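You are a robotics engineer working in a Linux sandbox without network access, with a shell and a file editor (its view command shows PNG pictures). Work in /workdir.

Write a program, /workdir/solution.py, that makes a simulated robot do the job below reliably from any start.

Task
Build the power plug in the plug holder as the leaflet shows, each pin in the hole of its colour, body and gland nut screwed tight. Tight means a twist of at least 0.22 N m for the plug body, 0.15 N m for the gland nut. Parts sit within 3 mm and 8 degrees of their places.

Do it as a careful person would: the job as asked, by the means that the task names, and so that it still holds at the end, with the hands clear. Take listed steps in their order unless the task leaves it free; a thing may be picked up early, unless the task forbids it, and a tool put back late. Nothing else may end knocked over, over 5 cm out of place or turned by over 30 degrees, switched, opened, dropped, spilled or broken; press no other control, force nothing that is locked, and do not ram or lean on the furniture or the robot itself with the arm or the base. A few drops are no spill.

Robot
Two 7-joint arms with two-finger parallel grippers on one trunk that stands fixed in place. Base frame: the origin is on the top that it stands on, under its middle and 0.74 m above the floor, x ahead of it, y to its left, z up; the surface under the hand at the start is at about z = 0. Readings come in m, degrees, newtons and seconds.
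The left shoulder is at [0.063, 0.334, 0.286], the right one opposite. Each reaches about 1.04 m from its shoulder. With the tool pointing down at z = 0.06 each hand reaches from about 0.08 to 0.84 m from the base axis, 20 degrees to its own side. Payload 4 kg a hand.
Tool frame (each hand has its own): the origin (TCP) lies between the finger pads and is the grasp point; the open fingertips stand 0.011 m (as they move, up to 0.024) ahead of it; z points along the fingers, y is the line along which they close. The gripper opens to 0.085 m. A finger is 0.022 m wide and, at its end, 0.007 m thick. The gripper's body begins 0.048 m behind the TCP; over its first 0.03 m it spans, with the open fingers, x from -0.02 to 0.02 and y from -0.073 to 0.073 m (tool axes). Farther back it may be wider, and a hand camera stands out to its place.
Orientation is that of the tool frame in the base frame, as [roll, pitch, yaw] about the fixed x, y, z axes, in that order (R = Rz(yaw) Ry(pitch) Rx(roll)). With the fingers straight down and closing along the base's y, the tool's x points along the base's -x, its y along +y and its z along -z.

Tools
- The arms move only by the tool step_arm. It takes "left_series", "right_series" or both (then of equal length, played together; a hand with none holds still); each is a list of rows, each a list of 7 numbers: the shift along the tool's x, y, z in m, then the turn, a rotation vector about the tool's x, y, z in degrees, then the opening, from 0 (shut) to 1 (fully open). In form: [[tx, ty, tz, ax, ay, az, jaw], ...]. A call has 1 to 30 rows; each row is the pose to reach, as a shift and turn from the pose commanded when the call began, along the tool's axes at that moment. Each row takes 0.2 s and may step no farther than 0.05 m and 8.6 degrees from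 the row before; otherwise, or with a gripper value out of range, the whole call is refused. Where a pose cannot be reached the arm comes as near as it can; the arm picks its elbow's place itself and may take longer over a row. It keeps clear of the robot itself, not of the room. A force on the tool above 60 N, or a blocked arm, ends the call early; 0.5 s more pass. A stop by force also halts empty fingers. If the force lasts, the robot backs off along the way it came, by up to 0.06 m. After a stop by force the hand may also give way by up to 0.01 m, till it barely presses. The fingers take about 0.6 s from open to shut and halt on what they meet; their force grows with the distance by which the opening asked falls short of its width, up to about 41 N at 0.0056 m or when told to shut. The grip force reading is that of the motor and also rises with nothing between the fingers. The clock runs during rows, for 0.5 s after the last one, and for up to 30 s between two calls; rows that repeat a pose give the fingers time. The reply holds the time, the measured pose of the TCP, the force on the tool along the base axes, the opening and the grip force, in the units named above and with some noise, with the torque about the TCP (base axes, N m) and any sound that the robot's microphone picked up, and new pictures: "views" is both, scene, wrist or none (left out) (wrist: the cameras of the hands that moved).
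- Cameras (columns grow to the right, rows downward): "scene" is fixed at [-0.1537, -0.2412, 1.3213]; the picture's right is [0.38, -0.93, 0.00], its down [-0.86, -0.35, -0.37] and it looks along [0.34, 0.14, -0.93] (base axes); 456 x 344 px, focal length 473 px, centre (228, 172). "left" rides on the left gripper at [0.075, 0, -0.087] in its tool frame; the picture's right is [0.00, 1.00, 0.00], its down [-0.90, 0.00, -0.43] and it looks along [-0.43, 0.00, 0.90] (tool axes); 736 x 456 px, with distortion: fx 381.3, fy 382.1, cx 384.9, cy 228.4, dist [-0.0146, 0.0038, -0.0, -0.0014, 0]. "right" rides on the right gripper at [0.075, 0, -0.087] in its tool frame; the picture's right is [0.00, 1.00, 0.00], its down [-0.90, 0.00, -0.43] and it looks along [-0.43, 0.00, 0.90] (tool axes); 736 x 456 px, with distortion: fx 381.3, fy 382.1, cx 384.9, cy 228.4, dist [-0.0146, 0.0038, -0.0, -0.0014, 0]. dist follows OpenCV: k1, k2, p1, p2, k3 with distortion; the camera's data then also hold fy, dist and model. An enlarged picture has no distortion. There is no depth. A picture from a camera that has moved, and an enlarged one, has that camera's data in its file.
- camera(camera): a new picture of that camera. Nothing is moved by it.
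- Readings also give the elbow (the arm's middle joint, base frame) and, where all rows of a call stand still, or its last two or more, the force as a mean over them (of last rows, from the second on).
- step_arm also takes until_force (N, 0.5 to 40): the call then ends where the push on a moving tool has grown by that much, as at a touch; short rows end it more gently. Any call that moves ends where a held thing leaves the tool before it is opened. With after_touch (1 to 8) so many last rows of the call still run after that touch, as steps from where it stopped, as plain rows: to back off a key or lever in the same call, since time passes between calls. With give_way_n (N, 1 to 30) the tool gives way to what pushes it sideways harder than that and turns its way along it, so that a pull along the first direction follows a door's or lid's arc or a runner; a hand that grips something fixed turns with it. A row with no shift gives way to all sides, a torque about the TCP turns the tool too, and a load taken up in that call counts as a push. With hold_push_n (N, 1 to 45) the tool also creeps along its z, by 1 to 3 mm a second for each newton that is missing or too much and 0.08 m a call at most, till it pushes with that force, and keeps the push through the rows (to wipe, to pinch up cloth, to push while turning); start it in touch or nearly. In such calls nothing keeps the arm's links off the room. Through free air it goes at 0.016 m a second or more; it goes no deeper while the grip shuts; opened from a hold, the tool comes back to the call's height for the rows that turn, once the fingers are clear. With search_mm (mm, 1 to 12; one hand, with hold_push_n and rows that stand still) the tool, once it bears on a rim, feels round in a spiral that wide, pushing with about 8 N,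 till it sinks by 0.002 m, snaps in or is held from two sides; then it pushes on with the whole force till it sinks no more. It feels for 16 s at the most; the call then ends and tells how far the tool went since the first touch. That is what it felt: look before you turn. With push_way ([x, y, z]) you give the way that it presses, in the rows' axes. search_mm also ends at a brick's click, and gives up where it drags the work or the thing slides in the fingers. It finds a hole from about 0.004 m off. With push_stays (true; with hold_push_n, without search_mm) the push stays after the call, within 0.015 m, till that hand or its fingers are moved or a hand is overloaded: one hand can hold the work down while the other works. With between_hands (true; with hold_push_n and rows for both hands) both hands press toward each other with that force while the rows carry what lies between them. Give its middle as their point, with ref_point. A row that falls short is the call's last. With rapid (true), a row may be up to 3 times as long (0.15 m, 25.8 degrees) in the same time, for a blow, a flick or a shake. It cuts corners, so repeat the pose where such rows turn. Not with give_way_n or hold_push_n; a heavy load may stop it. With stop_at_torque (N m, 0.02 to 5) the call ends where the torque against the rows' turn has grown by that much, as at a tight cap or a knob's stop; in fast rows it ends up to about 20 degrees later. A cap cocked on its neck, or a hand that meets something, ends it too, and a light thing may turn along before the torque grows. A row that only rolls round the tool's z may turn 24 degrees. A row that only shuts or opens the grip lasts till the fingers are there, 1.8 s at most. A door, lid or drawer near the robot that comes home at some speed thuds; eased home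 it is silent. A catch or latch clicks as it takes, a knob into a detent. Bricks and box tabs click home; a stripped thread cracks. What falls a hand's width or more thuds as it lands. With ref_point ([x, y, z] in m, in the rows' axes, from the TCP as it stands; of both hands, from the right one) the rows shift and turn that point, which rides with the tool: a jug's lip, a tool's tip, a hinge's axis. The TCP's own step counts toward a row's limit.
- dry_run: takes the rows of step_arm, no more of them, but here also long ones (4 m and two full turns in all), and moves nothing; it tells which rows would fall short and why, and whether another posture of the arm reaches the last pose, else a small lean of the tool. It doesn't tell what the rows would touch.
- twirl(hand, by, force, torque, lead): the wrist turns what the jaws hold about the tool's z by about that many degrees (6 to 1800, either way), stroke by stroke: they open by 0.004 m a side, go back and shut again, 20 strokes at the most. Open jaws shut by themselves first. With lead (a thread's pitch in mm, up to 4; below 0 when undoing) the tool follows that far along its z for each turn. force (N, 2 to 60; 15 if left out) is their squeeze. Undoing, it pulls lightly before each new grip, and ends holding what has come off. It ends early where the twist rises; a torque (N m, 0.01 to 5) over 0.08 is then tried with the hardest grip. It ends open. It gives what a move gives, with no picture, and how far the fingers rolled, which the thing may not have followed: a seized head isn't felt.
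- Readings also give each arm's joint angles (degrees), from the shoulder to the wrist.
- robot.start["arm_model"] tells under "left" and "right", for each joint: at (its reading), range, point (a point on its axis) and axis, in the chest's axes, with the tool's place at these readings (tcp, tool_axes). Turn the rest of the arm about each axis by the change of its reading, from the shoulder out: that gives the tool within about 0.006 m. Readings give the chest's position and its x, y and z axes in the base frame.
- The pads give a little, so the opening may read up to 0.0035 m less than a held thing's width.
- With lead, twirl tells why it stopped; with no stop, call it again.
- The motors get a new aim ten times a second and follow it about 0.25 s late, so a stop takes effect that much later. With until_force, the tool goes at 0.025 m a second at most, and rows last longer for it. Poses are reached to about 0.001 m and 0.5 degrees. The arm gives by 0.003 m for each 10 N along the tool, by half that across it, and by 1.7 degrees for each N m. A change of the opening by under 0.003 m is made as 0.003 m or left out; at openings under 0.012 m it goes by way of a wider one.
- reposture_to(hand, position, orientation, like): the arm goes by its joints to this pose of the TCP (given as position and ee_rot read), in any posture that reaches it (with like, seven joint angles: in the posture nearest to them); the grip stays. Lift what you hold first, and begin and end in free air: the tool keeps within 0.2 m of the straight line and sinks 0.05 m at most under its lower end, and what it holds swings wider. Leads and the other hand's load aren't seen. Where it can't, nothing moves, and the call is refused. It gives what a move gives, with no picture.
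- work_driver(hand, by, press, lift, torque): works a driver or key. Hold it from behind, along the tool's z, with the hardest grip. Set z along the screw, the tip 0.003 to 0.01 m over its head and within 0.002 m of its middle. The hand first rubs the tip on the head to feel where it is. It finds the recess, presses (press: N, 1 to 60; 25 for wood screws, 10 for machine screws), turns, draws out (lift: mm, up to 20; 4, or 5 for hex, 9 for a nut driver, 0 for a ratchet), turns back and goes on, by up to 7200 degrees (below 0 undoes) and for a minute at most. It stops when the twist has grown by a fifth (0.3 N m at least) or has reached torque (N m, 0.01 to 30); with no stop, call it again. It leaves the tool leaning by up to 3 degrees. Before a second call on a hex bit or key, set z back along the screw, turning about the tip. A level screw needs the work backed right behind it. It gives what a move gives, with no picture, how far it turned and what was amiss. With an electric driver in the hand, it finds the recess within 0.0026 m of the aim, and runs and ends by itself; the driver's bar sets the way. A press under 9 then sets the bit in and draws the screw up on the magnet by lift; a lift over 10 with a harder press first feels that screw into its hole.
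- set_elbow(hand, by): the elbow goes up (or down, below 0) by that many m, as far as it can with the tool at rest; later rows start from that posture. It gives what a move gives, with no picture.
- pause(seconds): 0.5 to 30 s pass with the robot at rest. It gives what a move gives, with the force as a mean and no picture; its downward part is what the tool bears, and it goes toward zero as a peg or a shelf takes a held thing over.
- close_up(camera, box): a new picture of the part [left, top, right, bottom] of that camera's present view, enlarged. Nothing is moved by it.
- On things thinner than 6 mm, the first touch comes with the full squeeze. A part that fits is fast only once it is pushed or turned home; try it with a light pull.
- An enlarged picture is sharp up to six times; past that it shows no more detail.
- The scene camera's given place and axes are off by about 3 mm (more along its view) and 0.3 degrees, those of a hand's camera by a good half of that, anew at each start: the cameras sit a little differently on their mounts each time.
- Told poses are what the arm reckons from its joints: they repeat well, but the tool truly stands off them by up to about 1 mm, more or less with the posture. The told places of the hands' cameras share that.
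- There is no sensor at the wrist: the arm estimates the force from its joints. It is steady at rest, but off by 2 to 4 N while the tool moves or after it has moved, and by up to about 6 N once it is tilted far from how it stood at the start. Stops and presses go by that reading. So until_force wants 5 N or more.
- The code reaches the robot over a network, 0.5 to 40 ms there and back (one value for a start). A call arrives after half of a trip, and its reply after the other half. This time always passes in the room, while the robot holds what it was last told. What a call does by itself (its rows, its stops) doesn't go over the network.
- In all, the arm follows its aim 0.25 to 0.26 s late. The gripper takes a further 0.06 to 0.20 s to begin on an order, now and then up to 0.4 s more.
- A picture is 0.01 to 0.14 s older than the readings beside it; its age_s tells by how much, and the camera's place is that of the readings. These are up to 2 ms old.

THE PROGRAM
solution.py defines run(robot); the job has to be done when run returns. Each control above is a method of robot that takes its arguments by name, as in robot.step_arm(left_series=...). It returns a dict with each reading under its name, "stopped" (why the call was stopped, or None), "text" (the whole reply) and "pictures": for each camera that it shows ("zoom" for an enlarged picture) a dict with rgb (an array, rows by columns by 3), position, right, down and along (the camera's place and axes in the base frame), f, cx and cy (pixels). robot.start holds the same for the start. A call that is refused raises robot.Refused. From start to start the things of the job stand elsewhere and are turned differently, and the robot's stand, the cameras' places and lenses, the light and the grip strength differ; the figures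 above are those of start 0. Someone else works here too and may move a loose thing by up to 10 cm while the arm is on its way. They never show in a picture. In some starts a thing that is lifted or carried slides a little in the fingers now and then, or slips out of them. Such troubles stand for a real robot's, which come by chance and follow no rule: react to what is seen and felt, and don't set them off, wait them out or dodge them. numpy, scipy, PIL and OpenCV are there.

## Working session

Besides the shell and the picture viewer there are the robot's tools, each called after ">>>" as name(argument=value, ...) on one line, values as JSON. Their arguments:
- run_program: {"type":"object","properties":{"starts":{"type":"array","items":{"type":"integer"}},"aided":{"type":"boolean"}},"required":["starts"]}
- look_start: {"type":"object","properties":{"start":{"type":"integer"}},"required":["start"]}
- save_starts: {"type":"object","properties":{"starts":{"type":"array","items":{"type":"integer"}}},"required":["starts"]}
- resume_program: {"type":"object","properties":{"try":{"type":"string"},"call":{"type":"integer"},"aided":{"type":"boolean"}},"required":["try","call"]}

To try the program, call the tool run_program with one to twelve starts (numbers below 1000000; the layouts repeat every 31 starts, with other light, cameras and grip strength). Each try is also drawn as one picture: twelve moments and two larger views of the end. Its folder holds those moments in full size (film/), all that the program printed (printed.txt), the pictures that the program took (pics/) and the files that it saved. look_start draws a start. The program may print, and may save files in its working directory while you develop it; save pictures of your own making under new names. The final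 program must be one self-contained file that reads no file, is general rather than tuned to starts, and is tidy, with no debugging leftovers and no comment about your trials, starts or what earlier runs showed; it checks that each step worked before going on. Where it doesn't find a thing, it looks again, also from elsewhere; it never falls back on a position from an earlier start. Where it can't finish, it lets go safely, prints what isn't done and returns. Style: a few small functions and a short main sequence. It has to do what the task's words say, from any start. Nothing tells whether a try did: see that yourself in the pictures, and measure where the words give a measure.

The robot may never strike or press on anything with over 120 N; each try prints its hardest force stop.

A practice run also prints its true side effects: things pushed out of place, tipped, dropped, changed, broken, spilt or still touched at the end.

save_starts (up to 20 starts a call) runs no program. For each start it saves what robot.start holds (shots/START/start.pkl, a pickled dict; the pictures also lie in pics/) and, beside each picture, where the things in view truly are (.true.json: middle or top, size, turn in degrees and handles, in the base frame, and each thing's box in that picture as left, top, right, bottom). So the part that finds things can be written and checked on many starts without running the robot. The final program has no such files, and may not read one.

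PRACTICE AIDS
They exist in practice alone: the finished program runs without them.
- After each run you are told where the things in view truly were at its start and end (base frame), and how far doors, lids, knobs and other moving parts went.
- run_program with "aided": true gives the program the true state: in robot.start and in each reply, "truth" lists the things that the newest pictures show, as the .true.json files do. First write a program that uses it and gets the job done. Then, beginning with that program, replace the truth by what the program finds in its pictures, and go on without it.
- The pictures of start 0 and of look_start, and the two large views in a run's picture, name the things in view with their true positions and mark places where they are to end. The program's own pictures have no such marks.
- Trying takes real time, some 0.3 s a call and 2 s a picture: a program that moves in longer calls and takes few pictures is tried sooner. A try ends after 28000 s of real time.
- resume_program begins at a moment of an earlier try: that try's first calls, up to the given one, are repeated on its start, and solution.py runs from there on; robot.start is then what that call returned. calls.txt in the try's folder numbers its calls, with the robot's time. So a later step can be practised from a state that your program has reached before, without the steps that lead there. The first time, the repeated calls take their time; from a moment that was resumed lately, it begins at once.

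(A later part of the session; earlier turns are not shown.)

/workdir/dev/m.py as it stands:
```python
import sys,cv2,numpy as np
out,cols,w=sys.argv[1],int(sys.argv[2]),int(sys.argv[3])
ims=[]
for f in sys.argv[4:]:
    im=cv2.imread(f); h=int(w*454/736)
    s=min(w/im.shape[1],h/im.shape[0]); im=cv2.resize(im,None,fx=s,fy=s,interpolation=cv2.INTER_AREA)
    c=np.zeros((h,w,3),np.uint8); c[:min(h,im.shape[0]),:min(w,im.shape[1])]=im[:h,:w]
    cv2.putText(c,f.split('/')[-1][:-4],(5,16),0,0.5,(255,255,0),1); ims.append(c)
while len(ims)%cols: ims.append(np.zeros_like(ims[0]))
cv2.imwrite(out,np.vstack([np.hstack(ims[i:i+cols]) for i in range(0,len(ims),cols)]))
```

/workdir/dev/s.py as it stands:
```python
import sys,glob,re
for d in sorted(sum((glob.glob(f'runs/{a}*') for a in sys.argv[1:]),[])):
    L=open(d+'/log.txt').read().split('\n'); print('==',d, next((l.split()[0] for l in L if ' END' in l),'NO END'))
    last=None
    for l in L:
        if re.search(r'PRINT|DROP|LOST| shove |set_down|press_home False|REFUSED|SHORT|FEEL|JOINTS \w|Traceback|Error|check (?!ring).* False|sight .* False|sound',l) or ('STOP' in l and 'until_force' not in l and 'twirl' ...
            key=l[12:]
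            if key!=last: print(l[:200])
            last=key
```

>>> run_program(starts=[68,69,70,71,72,73,74,75,76,77,78,79], aided=true)

```text
start 68: the program ran to its end; ended at 1529 s after 723 calls; force stops 0; side effects: none; picture: runs/053_start68/film.png
truly, at the start (base frame, m): plug shell middle [0.295, 0.23, 0.032], turned -79.0 degrees; contact carrier middle [0.013, 0.179, 0.015], turned -38.0 degrees; pin retainer middle [0.309, 0.335, 0.006], turned 76.0 degrees; clamping cage middle [0.154, 0.102, 0.012], turned 144.0 degrees; cable grommet middle [-0.007, -0.104, 0.013], turned 51.0 degrees; plug body middle [0.279, 0.493, 0.03], turned -133.0 degrees; gland nut middle [0.191, -0.013, 0.017], turned -152.0 degrees; leaflet middle [0.507, 0.154, 0.133], turned -86.0 degrees; parts carton middle [0.505, 0.56, 0.075], turned -87.0 degrees; parts carton middle [0.505, -0.24, 0.075], turned -92.0 degrees
truly, at the end (base frame, m): plug shell middle [0.139, 0.225, 0.042], turned -90.0 degrees; blue contact pin middle [0.136, 0.24, 0.063], turned -117.0 degrees; pin retainer middle [0.141, 0.226, 0.092], turned -161.0 degrees; sealing ring middle [0.14, 0.225, 0.061], turned 63.0 degrees; clamping cage middle [0.14, 0.225, 0.141], turned 119.0 degrees; cable grommet middle [0.141, 0.225, 0.149], turned 60.0 degrees; plug body middle [0.141, 0.225, 0.104], turned -143.0 degrees; gland nut middle [0.141, 0.225, 0.15], turned 5.0 degrees
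Trying again: the black pin slipped out of the fingers.
Trying again: the body slipped out of the fingers.
Trying again: the grommet can't be found.

start 69: the program ran to its end; ended at 1076 s after 549 calls; force stops 0; side effects: none; picture: runs/053_start69/film.png
truly, at the start (base frame, m): plug shell middle [0.411, 0.252, 0.032], turned 55.0 degrees; contact carrier middle [0.146, 0.183, 0.015], turned -16.0 degrees; green contact pin middle [0.23, -0.148, 0.049], turned -90.0 degrees; brown contact pin middle [0.23, -0.034, 0.048], turned -90.0 degrees; black contact pin middle [0.23, -0.186, 0.048], turned -90.0 degrees; grey contact pin middle [0.23, -0.072, 0.048], turned -90.0 degrees; blue contact pin middle [0.23, -0.11, 0.048], turned -90.0 degrees; pin retainer middle [0.251, 0.447, 0.006], turned -20.0 degrees; sealing ring middle [0.172, 0.079, 0.004], turned 157.0 degrees; clamping cage middle [0.346, 0.108, 0.012], turned -167.0 degrees; cable grommet middle [0.335, -0.244, 0.013], turned -21.0 degrees; plug body middle [0.06, 0.504, 0.03], turned -76.0 degrees; gland nut middle [0.414, 0.01, 0.017], turned 118.0 degrees; parts carton middle [0.605, 0.56, 0.075], turned -87.0 degrees; parts carton middle [0.605, -0.24, 0.075], turned -92.0 degrees; leaflet middle [0.6, 0.169, 0.133], turned -92.0 degrees
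truly, at the end (base frame, m): plug shell middle [0.238, 0.225, 0.042], turned -90.0 degrees; contact carrier middle [0.238, 0.226, 0.069], turned -89.0 degrees; green contact pin middle [0.224, 0.226, 0.062], turned 112.0 degrees; brown contact pin middle [0.235, 0.212, 0.063], turned -90.0 degrees; black contact pin middle [0.252, 0.217, 0.063], turned -46.0 degrees; grey contact pin middle [0.251, 0.235, 0.063], turned -33.0 degrees; blue contact pin middle [0.234, 0.24, 0.063], turned -45.0 degrees; pin retainer middle [0.239, 0.226, 0.092], turned 55.0 degrees; sealing ring middle [0.239, 0.226, 0.061], turned 155.0 degrees; clamping cage middle [0.24, 0.226, 0.141], turned -150.0 degrees; cable grommet middle [0.239, 0.225, 0.149], turned 56.0 degrees; plug body middle [0.24, 0.225, 0.104], turned -113.0 degrees; gland nut middle [0.24, 0.225, 0.15], turned -69.0 degrees
Trying again: the green pin slipped out of the fingers.
Trying again: the grey pin slipped out of the fingers.

start 70: the program did not end by itself; ended at 854 s after 471 calls; force stops 0; side effects: none; picture: runs/053_start70/film.png
truly, at the start (base frame, m): plug shell middle [0.336, 0.472, 0.032], turned 172.0 degrees; contact carrier middle [0.392, 0.179, 0.015], turned -88.0 degrees; pin retainer middle [0.112, 0.447, 0.006], turned 115.0 degrees; sealing ring middle [0.165, 0.199, 0.004], turned 162.0 degrees; clamping cage middle [0.236, -0.023, 0.012], turned 95.0 degrees; cable grommet middle [0.347, -0.315, 0.013], turned -68.0 degrees; plug body middle [0.302, 0.299, 0.03], turned 19.0 degrees; gland nut middle [0.087, 0.064, 0.017], turned 26.0 degrees; parts carton middle [0.605, 0.46, 0.075], turned -87.0 degrees; leaflet middle [0.61, 0.068, 0.133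], turned -85.0 degrees; parts carton middle [0.605, -0.34, 0.075], turned -92.0 degrees
truly, at the end (base frame, m): plug shell middle [0.238, 0.125, 0.042], turned -92.0 degrees; grey contact pin middle [0.252, 0.133, 0.063], turned -106.0 degrees; pin retainer middle [0.24, 0.125, 0.092], turned -20.0 degrees; sealing ring middle [0.239, 0.124, 0.061], turned 171.0 degrees; clamping cage middle [0.24, 0.125, 0.141], turned 154.0 degrees; cable grommet middle [0.347, -0.315, 0.013], turned -68.0 degrees; plug body middle [0.24, 0.125, 0.104], turned 32.0 degrees; gland nut middle [0.087, 0.064, 0.017], turned 26.0 degrees

start 71: the program ran to its end; ended at 945 s after 492 calls; force stops 0; side effects: none; picture: runs/053_start71/film.png
truly, at the start (base frame, m): plug shell middle [0.101, 0.206, 0.032], turned -98.0 degrees; contact carrier middle [0.142, 0.398, 0.015], turned -127.0 degrees; pin retainer middle [0.372, 0.205, 0.006], turned 71.0 degrees; sealing ring middle [0.116, 0.534, 0.004], turned -11.0 degrees; clamping cage middle [0.327, 0.042, 0.012], turned -105.0 degrees; cable grommet middle [0.152, 0.087, 0.013], turned -63.0 degrees; plug body middle [0.263, 0.45, 0.03], turned -144.0 degrees; gland nut middle [0.16, -0.246, 0.017], turned 66.0 degrees; leaflet middle [0.557, 0.176, 0.133], turned -87.0 degrees; parts carton middle [0.605, -0.24, 0.075], turned -92.0 degrees; parts carton middle [0.605, 0.56, 0.075], turned -87.0 degrees
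truly, at the end (base frame, m): plug shell middle [0.239, 0.225, 0.042], turned -91.0 degrees; contact carrier middle [0.239, 0.224, 0.069], turned -90.0 degrees; pin retainer middle [0.24, 0.224, 0.092], turned 125.0 degrees; sealing ring middle [0.24, 0.225, 0.061], turned -69.0 degrees; cable grommet middle [0.241, 0.225, 0.149], turned -88.0 degrees; plug body middle [0.24, 0.224, 0.104], turned -80.0 degrees; gland nut middle [0.24, 0.224, 0.15], turned -101.0 degrees

start 72: the program ran to its end; ended at 857 s after 446 calls; force stops 0; side effects: none; picture: runs/053_start72/film.png
truly, at the start (base frame, m): plug shell middle [0.204, 0.021, 0.032], turned 53.0 degrees; contact carrier middle [0.348, 0.214, 0.015], turned -56.0 degrees; green contact pin middle [0.18, -0.248, 0.049], turned -90.0 degrees; brown contact pin middle [0.18, -0.134, 0.048], turned -90.0 degrees; black contact pin middle [0.18, -0.286, 0.048], turned -90.0 degrees; grey contact pin middle [0.18, -0.172, 0.048], turned -90.0 degrees; blue contact pin middle [0.18, -0.21, 0.048], turned -90.0 degrees; pin retainer middle [0.178, 0.237, 0.006], turned 55.0 degrees; sealing ring middle [0.177, 0.509, 0.004], turned -27.0 degrees; clamping cage middle [0.106, 0.047, 0.012], turned 18.0 degrees; cable grommet middle [0.103, -0.061, 0.013], turned -130.0 degrees; plug body middle [0.31, 0.054, 0.03], turned -104.0 degrees; gland nut middle [0.348, -0.172, 0.017], turned 86.0 degrees; leaflet middle [0.513, 0.076, 0.133], turned -90.0 degrees; parts carton middle [0.555, -0.34, 0.075], turned -92.0 degrees
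truly, at the end (base frame, m): plug shell middle [0.188, 0.125, 0.042], turned -92.0 degrees; contact carrier middle [0.189, 0.125, 0.069], turned -92.0 degrees; pin retainer middle [0.19, 0.125, 0.092], turned 52.0 degrees; sealing ring middle [0.19, 0.125, 0.061], turned 91.0 degrees; cable grommet middle [0.19, 0.124, 0.149], turned -109.0 degrees; plug body middle [0.19, 0.125, 0.104], turned -13.0 degrees; gland nut middle [0.19, 0.125, 0.15], turned -127.0 degrees

start 73: the program ran to its end; ended at 934 s after 485 calls; force stops 0; side effects: none; picture: runs/053_start73/film.png
truly, at the start (base frame, m): plug shell middle [0.318, 0.188, 0.032], turned 169.0 degrees; contact carrier middle [0.148, 0.269, 0.015], turned -93.0 degrees; green contact pin middle [0.18, -0.198, 0.049], turned -90.0 degrees; black contact pin middle [0.18, -0.236, 0.048], turned -90.0 degrees; blue contact pin middle [0.18, -0.16, 0.048], turned -90.0 degrees; pin retainer middle [0.063, 0.437, 0.006], turned -82.0 degrees; sealing ring middle [0.278, 0.07, 0.004], turned -124.0 degrees; clamping cage middle [0.072, -0.048, 0.012], turned -136.0 degrees; cable grommet middle [0.183, 0.078, 0.013], turned 34.0 degrees; plug body middle [0.265, 0.479, 0.03], turned 24.0 degrees; gland nut middle [0.053, 0.12, 0.017], turned -89.0 degrees; parts carton middle [0.555, 0.51, 0.075], turned -87.0 degrees; parts carton middle [0.555, -0.29, 0.075], turned -92.0 degrees; leaflet middle [0.554, 0.132, 0.133], turned -92.0 degrees
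truly, at the end (base frame, m): plug shell middle [0.189, 0.175, 0.042], turned -91.0 degrees; blue contact pin middle [0.186, 0.19, 0.063], turned 44.0 degrees; pin retainer middle [0.19, 0.176, 0.092], turned 52.0 degrees; sealing ring middle [0.19, 0.175, 0.061], turned -130.0 degrees; clamping cage middle [0.19, 0.175, 0.141], turned -65.0 degrees; cable grommet middle [0.19, 0.175, 0.149], turned 41.0 degrees; plug body middle [0.19, 0.175, 0.104], turned 32.0 degrees; gland nut middle [0.19, 0.175, 0.15], turned 32.0 degrees

start 74: the program ran to its end; ended at 949 s after 489 calls; force stops 0; side effects: none; picture: runs/053_start74/film.png
truly, at the start (base frame, m): plug shell middle [0.186, -0.158, 0.032], turned 103.0 degrees; green contact pin middle [0.18, -0.398, 0.049], turned -90.0 degrees; black contact pin middle [0.18, -0.436, 0.048], turned -90.0 degrees; pin retainer middle [0.243, 0.148, 0.006], turned -125.0 degrees; sealing ring middle [0.39, 0.218, 0.004], turned -1.0 degrees; clamping cage middle [0.27, -0.515, 0.012], turned 171.0 degrees; cable grommet middle [0.078, -0.096, 0.013], turned -97.0 degrees; plug body middle [0.324, 0.046, 0.03], turned 155.0 degrees; gland nut middle [0.268, -0.168, 0.017], turned -10.0 degrees; parts carton middle [0.555, -0.49, 0.075], turned -92.0 degrees; leaflet middle [0.536, -0.102, 0.133], turned -105.0 degrees; parts carton middle [0.555, 0.31, 0.075], turned -87.0 degrees
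truly, at the end (base frame, m): plug shell middle [0.188, -0.025, 0.042], turned -92.0 degrees; contact carrier middle [0.189, -0.026, 0.069], turned -92.0 degrees; brown contact pin middle [0.185, -0.04, 0.063], turned -106.0 degrees; grey contact pin middle [0.202, -0.018, 0.063], turned -77.0 degrees; blue contact pin middle [0.186, -0.012, 0.063], turned -74.0 degrees; pin retainer middle [0.19, -0.026, 0.092], turned -163.0 degrees; sealing ring middle [0.189, -0.025, 0.061], turned 21.0 degrees; cable grommet middle [0.19, -0.025, 0.149], turned -57.0 degrees; plug body middle [0.19, -0.025, 0.104], turned -12.0 degrees; gland nut middle [0.19, -0.025, 0.15], turned 125.0 degrees

start 75: the program ran to its end; ended at 900 s after 490 calls; force stops 0; side effects: none; picture: runs/053_start75/film.png
truly, at the start (base frame, m): plug shell middle [0.102, 0.031, 0.032], turned -87.0 degrees; contact carrier middle [0.133, 0.212, 0.015], turned 92.0 degrees; green contact pin middle [0.23, -0.298, 0.049], turned -90.0 degrees; black contact pin middle [0.23, -0.336, 0.048], turned -90.0 degrees; pin retainer middle [0.207, 0.489, 0.006], turned -82.0 degrees; sealing ring middle [0.266, 0.369, 0.004], turned -82.0 degrees; clamping cage middle [0.123, -0.09, 0.012], turned -75.0 degrees; cable grommet middle [0.387, 0.048, 0.013], turned -137.0 degrees; plug body middle [0.365, 0.256, 0.03], turned 178.0 degrees; gland nut middle [0.33, -0.299, 0.017], turned -107.0 degrees; leaflet middle [0.598, 0.02, 0.133], turned -84.0 degrees; parts carton middle [0.605, -0.39, 0.075], turned -92.0 degrees
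truly, at the end (base frame, m): plug shell middle [0.238, 0.074, 0.042], turned -91.0 degrees; contact carrier middle [0.238, 0.075, 0.069], turned -90.0 degrees; pin retainer middle [0.24, 0.075, 0.092], turned -162.0 degrees; sealing ring middle [0.24, 0.075, 0.061], turned -98.0 degrees; cable grommet middle [0.24, 0.075, 0.149], turned -140.0 degrees; plug body middle [0.24, 0.074, 0.104], turned -44.0 degrees; gland nut middle [0.24, 0.074, 0.15], turned 52.0 degrees

start 76: the program ran to its end; ended at 2315 s after 1231 calls; force stops 0; side effects: none; picture: runs/053_start76/film.png
truly, at the start (base frame, m): plug shell middle [0.413, 0.314, 0.032], turned 48.0 degrees; contact carrier middle [0.22, 0.405, 0.015], turned -132.0 degrees; green contact pin middle [0.28, -0.298, 0.049], turned -90.0 degrees; black contact pin middle [0.28, -0.336, 0.048], turned -90.0 degrees; blue contact pin middle [0.28, -0.26, 0.048], turned -90.0 degrees; pin retainer middle [0.215, -0.034, 0.006], turned 146.0 degrees; sealing ring middle [0.442, 0.0, 0.004], turned 1.0 degrees; clamping cage middle [0.108, -0.055, 0.012], turned 150.0 degrees; cable grommet middle [0.38, -0.291, 0.013], turned -89.0 degrees; plug body middle [0.114, 0.047, 0.03], turned -175.0 degrees; gland nut middle [0.335, -0.436, 0.017], turned 84.0 degrees; leaflet middle [0.634, -0.001, 0.133], turned -103.0 degrees; strip guide middle [0.27, -0.885, 0.014], turned -90.0 degrees; top plate middle [0.2, -0.96, 0.007], turned -90.0 degrees; strip guide middle [0.27, -1.025, 0.014], turned -90.0 degrees
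truly, at the end (base frame, m): plug shell middle [0.288, 0.075, 0.042], turned -92.0 degrees; pin retainer middle [0.29, 0.075, 0.092], turned -164.0 degrees; sealing ring middle [0.29, 0.075, 0.061], turned -26.0 degrees; clamping cage middle [0.289, 0.075, 0.141], turned -132.0 degrees; cable grommet middle [0.29, 0.076, 0.157], turned -49.0 degrees; plug body middle [0.29, 0.075, 0.104], turned -9.0 degrees; gland nut middle [0.335, -0.436, 0.017], turned 84.0 degrees
Trying again: the grommet doesn't show on the plug.
Trying again: neither hand has room there.
Trying again: neither hand has room there.
Trying again: neither hand has room there.
Trying again: neither hand has room there.
Trying again: neither hand has room there.
Trying again: neither hand has room there.
Not done: grommet, nut, because neither hand has room there.

start 77: the program ran to its end; ended at 944 s after 476 calls; force stops 0; side effects: none; picture: runs/053_start77/film.png
truly, at the start (base frame, m): plug shell middle [0.13, 0.115, 0.032], turned -93.0 degrees; contact carrier middle [0.197, 0.646, 0.015], turned 46.0 degrees; green contact pin middle [0.23, -0.148, 0.049], turned -90.0 degrees; pin retainer middle [0.363, 0.453, 0.006], turned -9.0 degrees; sealing ring middle [0.36, 0.149, 0.004], turned -170.0 degrees; clamping cage middle [0.189, -0.147, 0.012], turned 16.0 degrees; cable grommet middle [0.397, 0.216, 0.013], turned 98.0 degrees; plug body middle [0.34, 0.35, 0.03], turned 121.0 degrees; gland nut middle [0.264, 0.074, 0.017], turned 86.0 degrees; leaflet middle [0.609, 0.162, 0.133], turned -90.0 degrees; parts carton middle [0.605, -0.24, 0.075], turned -92.0 degrees
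truly, at the end (base frame, m): plug shell middle [0.239, 0.225, 0.042], turned -90.0 degrees; black contact pin middle [0.252, 0.216, 0.063], turned -42.0 degrees; pin retainer middle [0.24, 0.225, 0.092], turned -90.0 degrees; sealing ring middle [0.24, 0.225, 0.061], turned -141.0 degrees; cable grommet middle [0.241, 0.225, 0.149], turned 56.0 degrees; plug body middle [0.24, 0.225, 0.104], turned 50.0 degrees; gland nut middle [0.24, 0.225, 0.15], turned -56.0 degrees

start 78: the program ran to its end; ended at 1146 s after 583 calls; force stops 0; side effects: none; picture: runs/053_start78/film.png
truly, at the start (base frame, m): plug shell middle [0.283, 0.234, 0.032], turned 33.0 degrees; contact carrier middle [0.177, 0.073, 0.015], turned 75.0 degrees; green contact pin middle [0.28, -0.298, 0.049], turned -90.0 degrees; brown contact pin middle [0.28, -0.184, 0.048], turned -90.0 degrees; black contact pin middle [0.28, -0.336, 0.048], turned -90.0 degrees; grey contact pin middle [0.28, -0.222, 0.048], turned -90.0 degrees; blue contact pin middle [0.28, -0.26, 0.048], turned -90.0 degrees; pin retainer middle [0.047, 0.163, 0.006], turned 109.0 degrees; sealing ring middle [0.375, 0.125, 0.004], turned 126.0 degrees; clamping cage middle [0.156, -0.049, 0.012], turned 47.0 degrees; cable grommet middle [0.355, -0.226, 0.013], turned 161.0 degrees; plug body middle [0.408, 0.229, 0.03], turned 132.0 degrees; gland nut middle [0.155, -0.284, 0.017], turned 64.0 degrees; leaflet middle [0.613, 0.024, 0.133], turned -95.0 degrees; parts carton middle [0.655, -0.39, 0.075], turned -92.0 degrees; parts carton middle [0.655, 0.41, 0.075], turned -87.0 degrees
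truly, at the end (base frame, m): plug shell middle [0.288, 0.075, 0.042], turned -91.0 degrees; sealing ring middle [0.29, 0.075, 0.061], turned 145.0 degrees; clamping cage middle [0.29, 0.075, 0.141], turned 86.0 degrees; cable grommet middle [0.29, 0.075, 0.149], turned 144.0 degrees; plug body middle [0.29, 0.075, 0.104], turned -57.0 degrees; gland nut middle [0.29, 0.075, 0.15], turned -115.0 degrees
Trying again: the shell can't be found.
Trying again: the grommet didn't go in.

start 79: the program ran to its end; ended at 846 s after 453 calls; force stops 0; side effects: none; picture: runs/053_start79/film.png
truly, at the start (base frame, m): plug shell middle [0.257, 0.193, 0.032], turned -11.0 degrees; contact carrier middle [0.394, 0.113, 0.015], turned -58.0 degrees; green contact pin middle [0.28, -0.298, 0.049], turned -90.0 degrees; brown contact pin middle [0.28, -0.184, 0.048], turned -90.0 degrees; black contact pin middle [0.28, -0.336, 0.048], turned -90.0 degrees; grey contact pin middle [0.28, -0.222, 0.048], turned -90.0 degrees; blue contact pin middle [0.28, -0.26, 0.048], turned -90.0 degrees; pin retainer middle [0.2, -0.019, 0.006], turned 153.0 degrees; sealing ring middle [0.24, 0.326, 0.004], turned 51.0 degrees; clamping cage middle [0.39, -0.219, 0.012], turned -149.0 degrees; cable grommet middle [0.405, -0.273, 0.013], turned 141.0 degrees; plug body middle [0.469, -0.03, 0.03], turned 87.0 degrees; gland nut middle [0.249, -0.107, 0.017], turned 99.0 degrees; leaflet middle [0.658, 0.007, 0.133], turned -89.0 degrees; parts carton middle [0.655, -0.39, 0.075], turned -92.0 degrees; parts carton middle [0.655, 0.41, 0.075], turned -87.0 degrees
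truly, at the end (base frame, m): plug shell middle [0.288, 0.074, 0.042], turned -91.0 degrees; contact carrier middle [0.289, 0.075, 0.069], turned -91.0 degrees; sealing ring middle [0.29, 0.074, 0.061], turned 38.0 degrees; cable grommet middle [0.29, 0.074, 0.149], turned 151.0 degrees; plug body middle [0.29, 0.074, 0.104], turned 48.0 degrees; gland nut middle [0.29, 0.074, 0.15], turned -73.0 degrees
Trying again: the black pin slipped out of the fingers.
```

```bash
cd /workdir; tail -2 dev/f0.txt; python3 dev/s.py 053 | sed -E 's/\[(0\.[0-9]+, ){6,}[0-9., ]*\]?/[..]/' | grep -v "held thing left" | cut -c1-170
```

```text
28 ['body:rrok'] 43s
30 ['body:cshove-ok'] 21s
== runs/053_start68 1528.7
 288.3 #157 PRINT Trying again: the black pin slipped out of the fingers.
 335.3 #181 set_down  [0.5s]
 483.8 #268    travel right JOINTS retainer 12.9s [ 53.  56.   4.  64. -42.  86. 130.] off [ 0.  1. -1.  1.]
 529.6 #292 sight ring False o73 [0.07] [ 2.6 -2.1  0.1 -0.  -0.   0. ] [ 25.9 421.3   3.2] yaw 7.6 tilt 0 true [ 83. 426.   4.] yaw 85 tilt 0 [0.1s]
 560.7 #309    travel left JOINTS ring 7.7s [-10.  42. -37. 111.   4.  75. 150.] off [-0. -0. -0. -0.]
 686.6 #368 set_down  [0.6s]
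 703.3 #380 PRINT Trying again: the body slipped out of the fingers.
 960.5 #477    step_arm STOP stopped in row 2 (left hand): it sank and bears again, or is held from two sides [0.9 0.8 0.2] z 0.1778 []
 960.5 #477    FEEL [ -3.    1.9 -10.4] ["left joints allow a turn about the tool's z of: [310.0, -180.0]", 'the left tool went since the first touch: [-0.0033, 0.0021, -
 976.2 #486 sight grommet False o109 [0.14] [-0.1 -0.2 -0.9  0.  -0.1  0. ] [  -9.  -102.9   12.5] yaw 0.0 tilt 180 true [  -7. -104.   13.] yaw -39 tilt 0 [0.1s]
1064.0 #530 sight grommet False o119 [..]
1170.9 #587 STATE shove grommet
1206.0 #598 shove grommet to [ -73. -149.   28.] left lean 12 yaw -240 cost -3.07 at [ -73.24 -148.66   27.78] [4.3s]
1206.0 #598 PRINT Trying again: the grommet can't be found.
== runs/053_start69 1076.4
 180.4 #107 PRINT Trying again: the green pin slipped out of the fingers.
 267.6 #143 set_down  [0.3s]
 416.6 #238 PRINT Trying again: the grey pin slipped out of the fingers.
 634.8 #377    travel left JOINTS body 17.1s [ 25.  53. -25.  83. -10.  57. -66.] off [ 1.  2. -2.  2.]
 640.8 #380 set_down  [1.5s]
 848.5 #456    step_arm STOP stopped in row 2 (right hand): it sank and bears again, or is held from two sides [-1.2  0.3  0.1] z 0.1708 []
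 848.5 #456    FEEL [ -2.1  -0.1 -13. ] ["right joints allow a turn about the tool's z of: [110.0, -290.0]", 'the right tool went since the first touch: [-0.0031, -0.0005
== runs/053_start70 NO END
 133.5 #70  sight carrier False o19 [0.1] [-0.3 -5.  -0.1  0.  -0.  -2.1] [393.6 179.3  15.5] yaw -178.1 tilt 0 true [356. 102.  15.] yaw -178 tilt 0 [0.1s]
 635.5 #360    step_arm STOP stopped in row 2 (left hand): it sank and bears again, or is held from two sides [-0.5 -0.2  1.7] z 0.1703 []
 635.5 #360    FEEL [  0.9   0.4 -14.9] ["left joints allow a turn about the tool's z of: [230.0, -210.0]", 'the left tool went since the first touch: [0.0004, 0.001, -0.
 651.7 #369 sight grommet False o100 [0.22] [ 0.7 -2.6  1.2  0.   0.2 -0. ] [ 349.2 -316.1   12.5] yaw 0.0 tilt 180 true [ 347. -315.   13.] yaw -158 tilt 0 [0.1s]
 739.7 #414 sight grommet False o110 [..]
 853.6 #471 STATE shove grommet
== runs/053_start71 945.1
 531.7 #324 set_down  [0.5s]
== runs/053_start72 857.1
== runs/053_start73 933.7
 675.2 #372 sight cage False o94 [0.06] [-3. 12.  0. -0. -0.  0.] [ 72.  -47.5  11.1] yaw -1.9 tilt 0 true [  4. -85.  12.] yaw 134 tilt 0 [0.1s]
== runs/053_start74 948.8
 167.8 #85  sight carrier False o21 [0.09] [ 2.4  6.6  0.  -0.  -0.   1.9] [76.7 96.1 15. ] yaw 129.8 tilt 0 true [ 67. 188.  15.] yaw 133 tilt 0 [0.1s]
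 501.3 #299 press_home False  ring [190. -26.  70.] yaw -68 tilt 15 [1.1s]
 573.3 #342    step_arm STOP stopped in row 2 (right hand): it sank and bears again, or is held from two sides [0.3 3.2 1.6] z 0.1082 []
 573.3 #342    FEEL [ -2.    0.1 -28. ] ["right joints allow a turn about the tool's z of: [360.0, -120.0]", 'the right tool went since the first touch: [-0.0022, 0.0, -0
 717.8 #391    travel right JOINTS cage 7.3s [ 60.   7.  -1. 122.   0.  52.  44.] off [-1. -1.  0.  0.]
== runs/053_start75 899.5
 712.4 #423    step_arm STOP stopped in row 2 (left hand): it sank and bears again, or is held from two sides [ 1.  -0.2  2. ] z 0.1763 []
 712.4 #423    FEEL [ -0.1  -0.8 -14.4] ["left joints allow a turn about the tool's z of: [340.0, -140.0]", 'the left tool went since the first touch: [-0.0002, -0.0005, 
== runs/053_start76 2315.1
 485.5 #315 set_down  [0.6s]
 692.2 #400 sight grommet False o106 [0.18] [ 0.3 -1.3 -1.7 -0.1 -0.   0. ] [ 379.1 -293.6   11.3] yaw -39.7 tilt 180 true [ 380. -291.   13.] yaw -179 tilt 0 [0.1s]
 771.4 #434    step_arm STOP stopped in row 2 (left hand): it sank and bears again, or is held from two sides [-1.   0.9  2.6] z 0.1841 []
 771.4 #434    FEEL [ 2.2  5.  -8. ] ["left joints allow a turn about the tool's z of: [100.0, -330.0]", 'the left tool went since the first touch: [0.0019, 0.0057, -0.00
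 775.8 #440 PRINT Trying again: the grommet doesn't show on the plug.
 877.9 #491 sight grommet False o127 [..]
 936.4 #524 sight grommet False o136 [..]
1048.6 #582 STATE shove grommet
1048.6 #582 shove TROUBLE neither hand has room there 
1048.6 #582 PRINT Trying again: neither hand has room there.
1157.3 #636 sight grommet False o160 [..]
1375.5 #753 STATE shove grommet
1375.5 #753 shove TROUBLE neither hand has room there 
1375.5 #753 PRINT Trying again: neither hand has room there.
1462.8 #798 sight grommet False o195 [..]
1533.8 #837 sight grommet False o205 [..]
1641.8 #893 STATE shove grommet
1641.8 #893 shove TROUBLE neither hand has room there 
1641.8 #893 PRINT Trying again: neither hand has room there.
1712.6 #929 sight grommet False o226 [..]
1939.8 #1045 STATE shove grommet
1939.8 #1045 shove TROUBLE neither hand has room there 
1939.8 #1045 PRINT Trying again: neither hand has room there.
2060.5 #1106 STATE shove grommet
2060.5 #1106 shove TROUBLE neither hand has room there 
2060.5 #1106 PRINT Trying again: neither hand has room there.
2181.0 #1167 STATE shove grommet
2181.0 #1167 shove TROUBLE neither hand has room there 
2181.0 #1167 PRINT Trying again: neither hand has room there.
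2302.1 #1228 STATE shove grommet
2302.1 #1228 shove TROUBLE neither hand has room there 
2302.1 #1228 PRINT Not done: grommet, nut, because neither hand has room there.
== runs/053_start77 944.0
 394.9 #234 sight retainer False o63 [0.07] [-1.4  0.7  0.  -0.  -0.   0.6] [362.3 453.4   5.8] yaw -26.7 tilt 0 true [339. 549.   6.] yaw -102 tilt 0 [0.1s]
== runs/053_start78 1146.0
  92.0 #42  sight shell False o9 [0.32, 0.36, 0.34, 0.35] [ 0.3  0.1 -0.3 -0.3 -0.  -0.2] [277.9 235.7  32. ] yaw 0.0 tilt 180 true [283. 234.  32.] yaw -57 tilt 0 [1.5s]
 217.1 #102 STATE shove shell
 244.4 #107 shove shell to [274. 265.  35.] right lean 0 yaw -75 cost -5.49 at [274.45 264.96  34.57] [7.6s]
 244.4 #107 PRINT Trying again: the shell can't be found.
 774.1 #415 sight cage False o105 [0.11] [-6.8  3.9  0.2  0.  -0.   0. ] [155.3 -48.   11.3] yaw 3.8 tilt 0 true [200. -94.  12.] yaw -46 tilt 0 [0.1s]
 837.5 #454    travel left JOINTS grommet 11.6s [  0.  43.  -7. 106. -31.  49. -42.] off [ 0.  0. -0.  1.]
 843.3 #457 set_down  [0.8s]
 884.2 #476    FEEL [ 2.9  0.4 -0.2] ["left joints allow a turn about the tool's z of: [170.0, -220.0]", 'the left tool went since the first touch: [0.003, 0.0006, 0.0001
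 884.9 #477 PRINT Trying again: the grommet didn't go in.
 896.0 #481 set_down  [0.6s]
 907.8 #489 sight grommet False o122 [0.25] [ 0.2 -0.2  0.4  3.1  1.7  0. ] [389.3 -56.   13.4] yaw 91.1 tilt 90 true [387. -56.  13.] yaw -146 tilt 82 [0.1s]
 949.2 #511    travel left JOINTS grommet 14.4s [  6.  45.  -3.  82. -27.  96. 149.] off [-2. -4.  2. -2.]
== runs/053_start79 846.5
 229.6 #149 PRINT Trying again: the black pin slipped out of the fingers.
 629.4 #364    FEEL [  0.8  -2.3 -13.1] ["left joints allow a turn about the tool's z of: [240.0, -270.0]", 'the left tool went since the first touch: [0.0, -0.0012, 0.0]
```

```bash
cd /workdir; tail -5 runs/053_start70/printed.txt; tail -3 runs/053_start70/calls.txt | cut -c1-200; f() { awk -v a=$2 -v b=$3 '$1>a && $1<b' runs/$1/log.txt | sed -E 's/\[(0\.[0-9]+, ){8,}[0-9., ]*\]/[..]/' | cut -c1-240 | grep -v "travel\|STATE"; }; grep "search" runs/053_start70/log.txt | head -1 | cut -c1-600; f 053_start70 645 900; echo; f 053_start78 85 260; echo; f 053_start76 685 940
```

```text
469 852.5 s reposture_to
470 853.6 s pause
471 853.6 s camera
  51.1 #28  search 5 holder [240. 125.  17.] tilt 0; rack [ 232. -210.   18.] tilt 0; body [302. 299.  29.] tilt 90; shell [336. 470.  32.] tilt 0; nut [88. 63. 17.] tilt 0; carrier [392. 178.  15.] tilt 0; grommet [ 349. -316.   12.] tilt 180; cage [237. -24.  12.] tilt 0; retainer [111. 446.   6.] tilt 0; ring [167. 198.   4.] tilt 0;   [[-0.0, 0.7, 1.6], [-0.6, -0.3, 1.8]] [13.1s]
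 651.7 #369 sight grommet False o100 [0.22] [ 0.7 -2.6  1.2  0.   0.2 -0. ] [ 349.2 -316.1   12.5] yaw 0.0 tilt 180 true [ 347. -315.   13.] yaw -158 tilt 0 [0.1s]
 732.7 #411 search 9 grommet [30. 30. 12.] tilt 0; true [ 347. -315.   13.] yaw -158 tilt 0  [[-0.0, 0.7, 1.6], [-0.8, -0.3, 2.3]] [7.6s]
 732.7 #411 plan grommet None [0.2s]
 732.7 #411 plan grommet None [0.2s]
 739.7 #414 sight grommet False o110 [..] [-9.4 -3.8 -0.  -3.2 -0.7 -0. ] [29.7 30.1 12.5] yaw -5.7 tilt 0 true [ 347. -315.   13.] yaw -158 tilt 0 [0.9s]
 853.6 #471 search 12 grommet NONE true [ 347. -315.   13.] yaw -158 tilt 0  [[-0.0, 0.7, 1.6], [-0.8, -0.3, 2.3]] [12.5s]

  92.0 #42  sight shell False o9 [0.32, 0.36, 0.34, 0.35] [ 0.3  0.1 -0.3 -0.3 -0.  -0.2] [277.9 235.7  32. ] yaw 0.0 tilt 180 true [283. 234.  32.] yaw -57 tilt 0 [1.5s]
 217.1 #102 search 12 shell NONE true [283. 234.  32.] yaw -57 tilt 0  [[-0.3, -1.7, 0.8], [0.6, -0.2, 1.1]] [13.3s]
 244.4 #107 shove shell to [274. 265.  35.] right lean 0 yaw -75 cost -5.49 at [274.45 264.96  34.57] [7.6s]
 244.4 #107 PRINT Trying again: the shell can't be found.
 251.4 #111 search 1 shell [265. 303.  32.] tilt 180; true [266. 303.  32.] yaw -52 tilt 0  [[-0.3, -1.7, 0.8], [0.6, -0.2, 1.1]] [0.4s]
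 251.4 #111 plan shell right lean -45 yaw -21 cost 0.26 at [273.24 299.55  69.25] [7.2s]

 690.2 #397 sight grommet True o105 [0.27] [-1.5  2.4  1.2 -0.1 -0.  -0. ] [ 379.1 -293.6   11.3] yaw -39.7 tilt 180 true [ 380. -291.   13.] yaw -179 tilt 0 [0.1s]
 692.2 #400 sight grommet False o106 [0.18] [ 0.3 -1.3 -1.7 -0.1 -0.   0. ] [ 379.1 -293.6   11.3] yaw -39.7 tilt 180 true [ 380. -291.   13.] yaw -179 tilt 0 [0.1s]
 712.6 #409 search 1 grommet [ 379. -291.   12.] tilt 180; true [ 380. -291.   13.] yaw -179 tilt 0  [[0.2, 1.5, 0.5], [0.1, 0.7, -2.4]] [0.7s]
 712.6 #409 plan grommet left lean -45 yaw 69 cost 0.49 at [ 383.09 -279.68   33.53] [4.5s]
 734.4 #417 sight grommet True o108 [..] [ 0.8  0.3 -0.1 -1.2  0.5 -0. ] [ 379.7 -290.4   12.4] yaw -0.0 tilt 1 true [ 380. -291.   13.] yaw -179 tilt 0 [0.7s]
 734.4 #417 plan grommet left lean -1 yaw 20 cost 0.15 at [ 379.97 -289.8    40.55] [0.4s]
 738.8 #420 sight grommet True o109 [..] [ 0.1 -0.  -0.1  2.4 -0.4  0. ] [ 379.8 -290.5   12.3] yaw -39.8 tilt 1 true [ 380. -291.   13.] yaw -179 tilt 0 [0.8s]
 741.7 #423 sight grommet True o110 [0.73] [ 0.3  0.4 -0.4 -0.3  0.2 -0. ] [ 380.3 -290.4   11.9] yaw -39.8 tilt 1 true [ 380. -291.   13.] yaw -179 tilt 0 [0.1s]
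 754.8 #430 sight_held grommet o111 [..] [-0.2  0.4 -1.6 -0.1 -8.7  0. ] left lean 0 yaw 60 cost 0.17 at [288.85  74.35 177.83] 0.0266 [0.3s]
 754.8 #431 sight_stack o112 [0.57] [ 0.4  0.1 -0.3 -0.2  0.1  0. ] [1.4s]
 759.3 #433    step_arm STOP stopped in row 6 (left hand): until_force [-0.1  0.8  0. ] z 0.1921 []
 771.4 #434    step_arm STOP stopped in row 2 (left hand): it sank and bears again, or is held from two sides [-1.   0.9  2.6] z 0.1841 []
 771.4 #434    FEEL [ 2.2  5.  -8. ] ["left joints allow a turn about the tool's z of: [100.0, -330.0]", 'the left tool went since the first touch: [0.0019, 0.0057, -0.008]', 'stopped in row 2 (left hand): it sank and bears again, or is hel
 771.4 #434    let_go grommet part at [  -2.2   -4.4    6.1   -0.2    0.4 -179.8] [-1.   0.9  2.6]
 773.9 #436 insert o113 [0.62] [-0.1 -0.1  0.  -0.   0.   0.2] [1.8s]
 775.8 #439 sight_stack o114 [0.75] [-0.2 -0.4  0.2  0.2 -0.1  0. ] [1.5s]
 775.8 #440 check TROUBLE the grommet doesn't show on the plug o115 [0.2, 0.32, 0.25] [-0.4 -1.4 -0.4  0.5 -0.1  0. ]
 775.8 #440 PRINT Trying again: the grommet doesn't show on the plug.
 870.5 #488 search 11 grommet [36.  1. 14.] tilt 90; true [290.  76. 157.] yaw -139 tilt 12  [[0.2, 1.5, 0.5], [0.1, 0.7, -2.4]] [9.9s]
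 870.5 #488 plan grommet None [0.0s]
 870.5 #488 plan grommet None [0.1s]
 877.9 #491 sight grommet False o127 [..] [-0.1 -4.5  1.4 -2.2 -1.  -0. ] [36.4  1.5 13.5] yaw -7.6 tilt 90 true [290.  76. 157.] yaw -139 tilt 12 [0.7s]
 930.9 #521 search 8 grommet [ 35. -22.  12.] tilt 0; true [290.  76. 157.] yaw -139 tilt 12  [[0.2, 1.5, 0.5], [0.1, 0.7, -2.4]] [4.1s]
 930.9 #521 plan grommet None [0.2s]
 936.4 #524 sight grommet False o136 [..] [ 0.2 -8.7  1.8  6.3 -0.3  0. ] [ 35.1 -21.8  12.5] yaw -7.6 tilt 0 true [290.  76. 157.] yaw -139 tilt 12 [0.7s]
```

```bash
cd /workdir; python3 dev/m.py dev/a.png 3 420 runs/053_start76/o11[1-5]*.jpg runs/053_start76/o110*.jpg; grep -h "sight_held grommet\|sight_held cage" runs/05[123]*/log.txt | sed -E 's/.*sight_held (\w+) o[0-9]+ /\1 /' | cut -c1-150 | sort | head -90
```

```text
cage [0.36, 0.38, 0.45, 0.36, 0.43] [ 3.1 -0.  -6.   0.   0.4 -0. ] right lean -30 yaw -75 cost 0.67 at [190.78 269.87 173.08] 0.0281 [0.2s]
cage [0.37, 0.54, 0.47, 0.37, 0.5] [ 1.5  0.3 -2.9 -0.5  0.6 -0.3] left lean -30 yaw 30 cost 0.13 at [194.18 178.66 173.1 ] 0.0281 [0.2s]
cage [0.4, 0.4, 0.39, 0.41, 0.39, 0.38, 0.39, 0.39, 0.35] [-1.8  0.3 -3.  -0.3  9.8 -0. ] left lean 0 yaw -120 cost 0.47 at [239.27 224.54 171.05] 0.0
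cage [0.41, 0.45, 0.57, 0.5, 0.52, 0.45, 0.46, 0.48, 0.42] [-0.7 -0.2 -7.8  0.2  0.5  0. ] left lean -0 yaw -135 cost 0.46 at [239.21 224.54 170.61] 0
cage [0.42, 0.39, 0.4, 0.42, 0.4, 0.4, 0.39, 0.39, 0.38] [-1.1  0.5  1.8 -0.2 -0.2  0.1] left lean 30 yaw -210 cost 0.09 at [144.01 222.79 172.86] 0.0
cage [0.42, 0.42, 0.44, 0.42, 0.46, 0.44, 0.43, 0.42, 0.38] [-0.9  0.2 -2.  -0.3  5.8  0. ] left lean 0 yaw -151 cost 0.11 at [239.42  75.2  170.4 ] 0
cage [0.44, 0.41, 0.4, 0.44, 0.44, 0.43, 0.4, 0.41, 0.37] [-1.  -0.   1.3  0.1 -0.2 -0. ] left lean 30 yaw -210 cost 0.09 at [145.4  222.06 173.44] 0.
cage [0.45, 0.44, 0.43, 0.43, 0.45, 0.43, 0.44, 0.43, 0.44] [-2.2  0.3 -0.2 -0.4  5.4  0.2] left lean 30 yaw -210 cost 0.19 at [145.11 222.26 172.95] 
cage [0.46, 0.45, 0.52, 0.46, 0.45] [-0.7  0.4 -7.7 -0.5  0.2 -0. ] right lean -0 yaw -75 cost 0.17 at [190.12 -25.65 170.88] 0.0281 [0.3s]
cage [0.47, 0.41, 0.48, 0.46, 0.47, 0.42, 0.31, 0.33, 0.3] [ 1.4  0.6 -7.2 -0.   0.1 -0. ] right lean -15 yaw -15 cost 0.07 at [189.98 124.34 172.82] 
cage [0.47, 0.48, 0.45, 0.48, 0.49, 0.46, 0.51, 0.47, 0.48] [-0.1 -0.4 -1.5 -0.  -2.4 -0. ] right lean 0 yaw -75 cost 0.17 at [190.1  -25.51 170.35] 0
cage [0.47, 0.5, 0.46, 0.5, 0.49, 0.49, 0.48, 0.49, 0.4] [ 0.9 -0.5 -3.8  0.3  0.6  0.1] left lean -15 yaw 60 cost 0.09 at [290.08  73.17 172.35] 0.02
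cage [0.48, 0.47, 0.44, 0.46, 0.47, 0.47, 0.48, 0.49, 0.27] [-0.7  0.6 -1.1  0.2 -5.3 -0. ] left lean 0 yaw -180 cost 0.13 at [238.56 124.49 170.72] 0
cage [0.49, 0.52, 0.55, 0.51, 0.52, 0.53, 0.51, 0.51, 0.48] [-0.4 -0.4 -7.8  0.2  0.6 -0. ] left lean 0 yaw -134 cost 0.53 at [238.54 225.19 169.88] 0
cage [0.5, 0.48, 0.47, 0.46, 0.52, 0.52, 0.48, 0.43, 0.39] [-0.5  0.1 -2.  -0.4  3.7  0. ] right lean 0 yaw -195 cost 0.15 at [290.01  74.14 170.36] 0
cage [0.5, 0.53, 0.53, 0.51, 0.5] [-2.  -0.5 -3.   0.3  0.5 -0.1] left lean 15 yaw 29 cost 0.15 at [241.53 124.6  172.44] 0.0281 [0.2s]
cage [0.51, 0.41, 0.39, 0.43, 0.45] [-0.8  0.   1.2 -0.2  0.8  0. ] left lean -0 yaw -135 cost 0.49 at [239.82 224.4  170.49] 0.028 [0.2s]
cage [0.51, 0.45, 0.44, 0.46, 0.46] [ 0.4 -0.2 -0.1  0.1  0.5 -0. ] left lean -0 yaw -180 cost 0.06 at [189.79 -24.88 171.26] 0.0275 [0.3s]
cage [0.51, 0.48, 0.37, 0.28, 0.46, 0.53, 0.53, 0.51, 0.52] [-1.  -0.3 -1.7  0.4  3.6  0. ] right lean -0 yaw -195 cost 0.11 at [240.42 224.75 171.67]
cage [0.52, 0.52, 0.48, 0.54, 0.55, 0.51, 0.52, 0.52, 0.51] [-1.4 -1.5 -2.1  0.   5.8 -0. ] left lean 15 yaw 30 cost 0.23 at [240.95 123.95 173.59] 0.
cage [0.53, 0.32, 0.29, 0.32, 0.37, 0.36, 0.37, 0.35, 0.37] [-0.7 -0.4  0.8  0.2  0.4  0. ] left lean 0 yaw -120 cost 0.08 at [290.06  74.54 170.75] 0
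cage [0.53, 0.5, 0.53, 0.51, 0.53, 0.55, 0.49, 0.5, 0.42] [-0.8  0.4 -1.5 -0.1  3.6  0. ] left lean -0 yaw -150 cost 0.13 at [239.71  73.85 170.1 ] 0.
cage [0.53, 0.51, 0.5, 0.49, 0.55, 0.54, 0.53, 0.51, 0.43] [-0.5 -0.  -2.   0.4  6.1  0. ] right lean 0 yaw -195 cost 0.09 at [240.15 224.71 170.74] 0
cage [0.53, 0.52, 0.51, 0.54, 0.53, 0.52, 0.54, 0.53, 0.54] [-0.8  0.2 -1.8 -0.4 -8.8  0.1] left lean 15 yaw -120 cost 0.09 at [289.12  73.73 172.81] 
cage [0.53, 0.52, 0.55, 0.31, 0.52, 0.53, 0.52, 0.52, 0.42] [-0.1  0.6 -6.7 -0.1  0.  -0. ] right lean 0 yaw -195 cost 0.09 at [239.58 223.49 171.03] 
cage [0.55, 0.55, 0.43, 0.46, 0.56, 0.54, 0.55, 0.54, 0.44] [-0.2 -0.1 -1.8 -0.4  6.  -0. ] right lean -0 yaw -195 cost 0.06 at [239.64 124.34 171.03]
cage [0.55, 0.58, 0.58, 0.39, 0.55, 0.57, 0.56, 0.58, 0.42] [-0.1 -0.  -1.8 -0.3 -5.3  0. ] left lean 0 yaw -240 cost 0.15 at [288.72  75.63 170.25] 0
cage [0.55, 0.61, 0.6, 0.4, 0.61] [ 0.3 -0.8 -2.6 -0.   7.2 -0. ] right lean -30 yaw -75 cost 0.43 at [191.2  267.5  173.46] 0.0277 [0.2s]
cage [0.58, 0.46, 0.48, 0.47, 0.46, 0.46, 0.47, 0.49, 0.42] [-0.1 -0.7  0.2  0.   0.5  0. ] left lean -0 yaw 90 cost 0.12 at [240.69 123.74 171.02] 0.
cage [0.58, 0.54, 0.49, 0.6, 0.55, 0.55, 0.56, 0.56, 0.53] [-0.7  0.9 -2.5 -0.5  9.4  0.2] left lean 15 yaw -195 cost 0.12 at [189.57 174.04 171.9 ] 0
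grommet [0.32, 0.33, 0.26, 0.3, 0.33, 0.39, 0.46, 0.45, 0.44] [ 1.7  0.1 -2.3 -0.  -2.9 -0.1] left lean -52 yaw 30 cost 0.20 at [305.07  83.98 175.63]
grommet [0.33, 0.3, 0.26, 0.35, 0.32, 0.29, 0.35, 0.32, 0.3] [-3.8 -0.1 -6.1  0.3 -2.6 -0.5] left lean 60 yaw 59 cost 0.20 at [280.54  58.5  172.07] 0
grommet [0.49, 0.47, 0.47, 0.4, 0.42, 0.42, 0.48, 0.5, 0.54] [ 0.   0.3 -1.4 -0.  -9.7 -0. ] left lean -15 yaw -15 cost 0.10 at [190.52 124.56 179.27]
grommet [0.54, 0.52, 0.53, 0.55, 0.35] [-0.4 -0.4 -1.5  0.2 -7.3  0. ] left lean 1 yaw 44 cost 0.13 at [239.87 124.04 177.38] 0.0268 [0.2s]
grommet [0.55, 0.52, 0.51, 0.38, 0.36] [-0.5  0.   0.3  0.  -0.5  0. ] right lean 0 yaw -240 cost 0.06 at [191.12 174.22 178.85] 0.0269 [0.2s]
grommet [0.55, 0.53, 0.54, 0.41, 0.47, 0.51, 0.53, 0.58, 0.6] [ 0.3  0.3 -1.4 -0.1 -9.4 -0. ] left lean -15 yaw -150 cost 0.15 at [290.04  74.11 179.9
grommet [0.55, 0.56, 0.56, 0.35, 0.3, 0.35, 0.55, 0.54, 0.52] [-0.4  0.7 -7.5 -0.1 -0.7 -0. ] left lean -0 yaw -120 cost 0.47 at [238.48 224.97 178.65
grommet [0.56, 0.53, 0.52, 0.45, 0.4, 0.46, 0.54, 0.51, 0.45] [ 0.5  0.4  0.6 -0.  -0.5 -0. ] left lean -0 yaw -119 cost 0.37 at [239.59 225.54 177.83
grommet [0.56, 0.55, 0.5, 0.42, 0.44] [ 0.   0.1 -0.  -0.  -0.3  0. ] left lean 15 yaw -180 cost 0.57 at [188.77 274.57 180.32] 0.0268 [0.2s]
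grommet [0.56, 0.55, 0.56, 0.46, 0.46, 0.54, 0.54, 0.53, 0.47] [-0.4 -0.1  1.2 -0.  -0.1  0. ] right lean -0 yaw -240 cost 0.12 at [239.64 224.74 178.
grommet [0.56, 0.57, 0.31, 0.36, 0.4, 0.42, 0.56, 0.55, 0.53] [-0.4  1.  -3.2 -0.1 -0.4 -0. ] left lean -0 yaw -120 cost 0.36 at [240.27 224.26 178.25
grommet [0.57, 0.57, 0.19, 0.2, 0.26, 0.18, 0.6, 0.63, 0.58] [ 1.3 -0.1 -3.   0.1 -1.3  0.1] left lean -51 yaw -135 cost 0.24 at [277.42  62.28 174.14
grommet [0.57, 0.58, 0.58, 0.35, 0.43, 0.57, 0.59, 0.6, 0.57] [-0.5 -0.2 -1.   0.1 -6.1  0. ] left lean 0 yaw -180 cost 0.07 at [190.34 -25.17 178.11]
grommet [0.58, 0.56, 0.56, 0.61, 0.5] [ 0.4  0.7 -1.5 -0.2 -7.4 -0.1] left lean -15 yaw 30 cost 0.66 at [189.58 275.16 180.49] 0.0269 [0.2s]
grommet [0.58, 0.57, 0.56, 0.41, 0.37, 0.58, 0.57, 0.57, 0.37] [ 0.1  0.7 -1.3  0.1  2.5  0. ] right lean 0 yaw -241 cost 0.07 at [188.3  175.16 177.7
grommet [0.58, 0.58, 0.56, 0.31, 0.56, 0.58, 0.59, 0.58, 0.56] [-0.3 -0.4 -1.8 -0.  -3.5  0. ] left lean 0 yaw -150 cost 0.10 at [239.49  74.31 178.25
grommet [0.58, 0.58, 0.58, 0.33, 0.36, 0.46, 0.36, 0.36, 0.34] [-0.1  0.2 -7.   0.1 -0.3 -0. ] left lean 0 yaw 90 cost 0.12 at [240.08 123.31 177.7 ] 
grommet [0.59, 0.57, 0.44, 0.44, 0.57] [-0.6  0.2  0.6 -0.1 -0.3  0. ] left lean -1 yaw -120 cost 0.39 at [239.65 223.81 177.49] 0.0267 [0.2s]
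grommet [0.59, 0.57, 0.57, 0.4, 0.36, 0.46, 0.59, 0.59, 0.57] [-0.1 -1.  -1.4  0.3 -6.2  0. ] left lean 0 yaw -225 cost 0.16 at [289.57  75.52 176.89]
grommet [0.59, 0.59, 0.56, 0.41, 0.43, 0.59, 0.59, 0.58, 0.6] [-0.2  0.4 -1.6 -0.1 -8.7  0. ] left lean 0 yaw 60 cost 0.17 at [288.85  74.35 177.83] 0
grommet [0.59, 0.59, 0.58, 0.36, 0.3, 0.56, 0.59, 0.59, 0.55] [-0.5 -0.3 -1.7 -0.  -6.3  0. ] left lean 1 yaw -135 cost 0.38 at [239.31 224.49 177.4 ]
grommet [0.6, 0.59, 0.51, 0.36, 0.6, 0.6, 0.59, 0.4, 0.36] [-0.6 -0.4 -1.3 -0.1  2.3  0. ] left lean 0 yaw -75 cost 0.38 at [239.99 222.54 178.44] 0.0
grommet [0.61, 0.6, 0.58, 0.34, 0.41, 0.54, 0.6, 0.6, 0.36] [-0.7 -0.1  0.4 -0.  -0.8  0. ] left lean -0 yaw -135 cost 0.12 at [239.96 125.   178.67] 
grommet [0.61, 0.62, 0.58, 0.33, 0.45, 0.62, 0.61, 0.6, 0.59] [-0.4 -0.7 -1.5  0.   2.1  0. ] left lean -0 yaw -150 cost 0.07 at [238.79  75.53 177.87
grommet [0.62, 0.62, 0.62, 0.38, 0.32] [-0.2 -0.1 -7.5  0.  -0.5 -0. ] left lean 0 yaw -150 cost 0.06 at [189.75 -25.18 177.56] 0.0267 [0.2s]
grommet [0.63, 0.64, 0.64, 0.61, 0.63] [-0.5 -0.4 -6.9  0.  -0.1  0. ] left lean 0 yaw -180 cost 0.07 at [190.32 -25.65 177.46] 0.0269 [0.2s]
grommet [0.64, 0.62, 0.62, 0.54, 0.61, 0.63, 0.6, 0.62, 0.61] [-0.8 -0.   0.4 -0.  -0.4  0. ] left lean 15 yaw -135 cost 0.11 at [238.53 124.3  179.81
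grommet [0.67, 0.21, 0.16, 0.22, 0.26, 0.25, 0.65, 0.63, 0.61] [-0.2  0.1 -0.2  0.   1.6  0. ] left lean -50 yaw 30 cost 0.43 at [153.54 234.14 174.22
grommet [0.74, 0.74, 0.67, 0.72, 0.69, 0.68, 0.75, 0.7, 0.65] [ 0.7 -0.  -1.5 -0.  -1.9 -0. ] left lean -30 yaw 15 cost 0.79 at [145.25 227.89 180.57]
grommet [0.76, 0.77, 0.77, 0.71, 0.71, 0.69, 0.76, 0.75, 0.65] [ 1.7 -0.  -3.4 -0.   0.4 -0. ] left lean -30 yaw 14 cost 0.62 at [145.33 226.55 180.47
```

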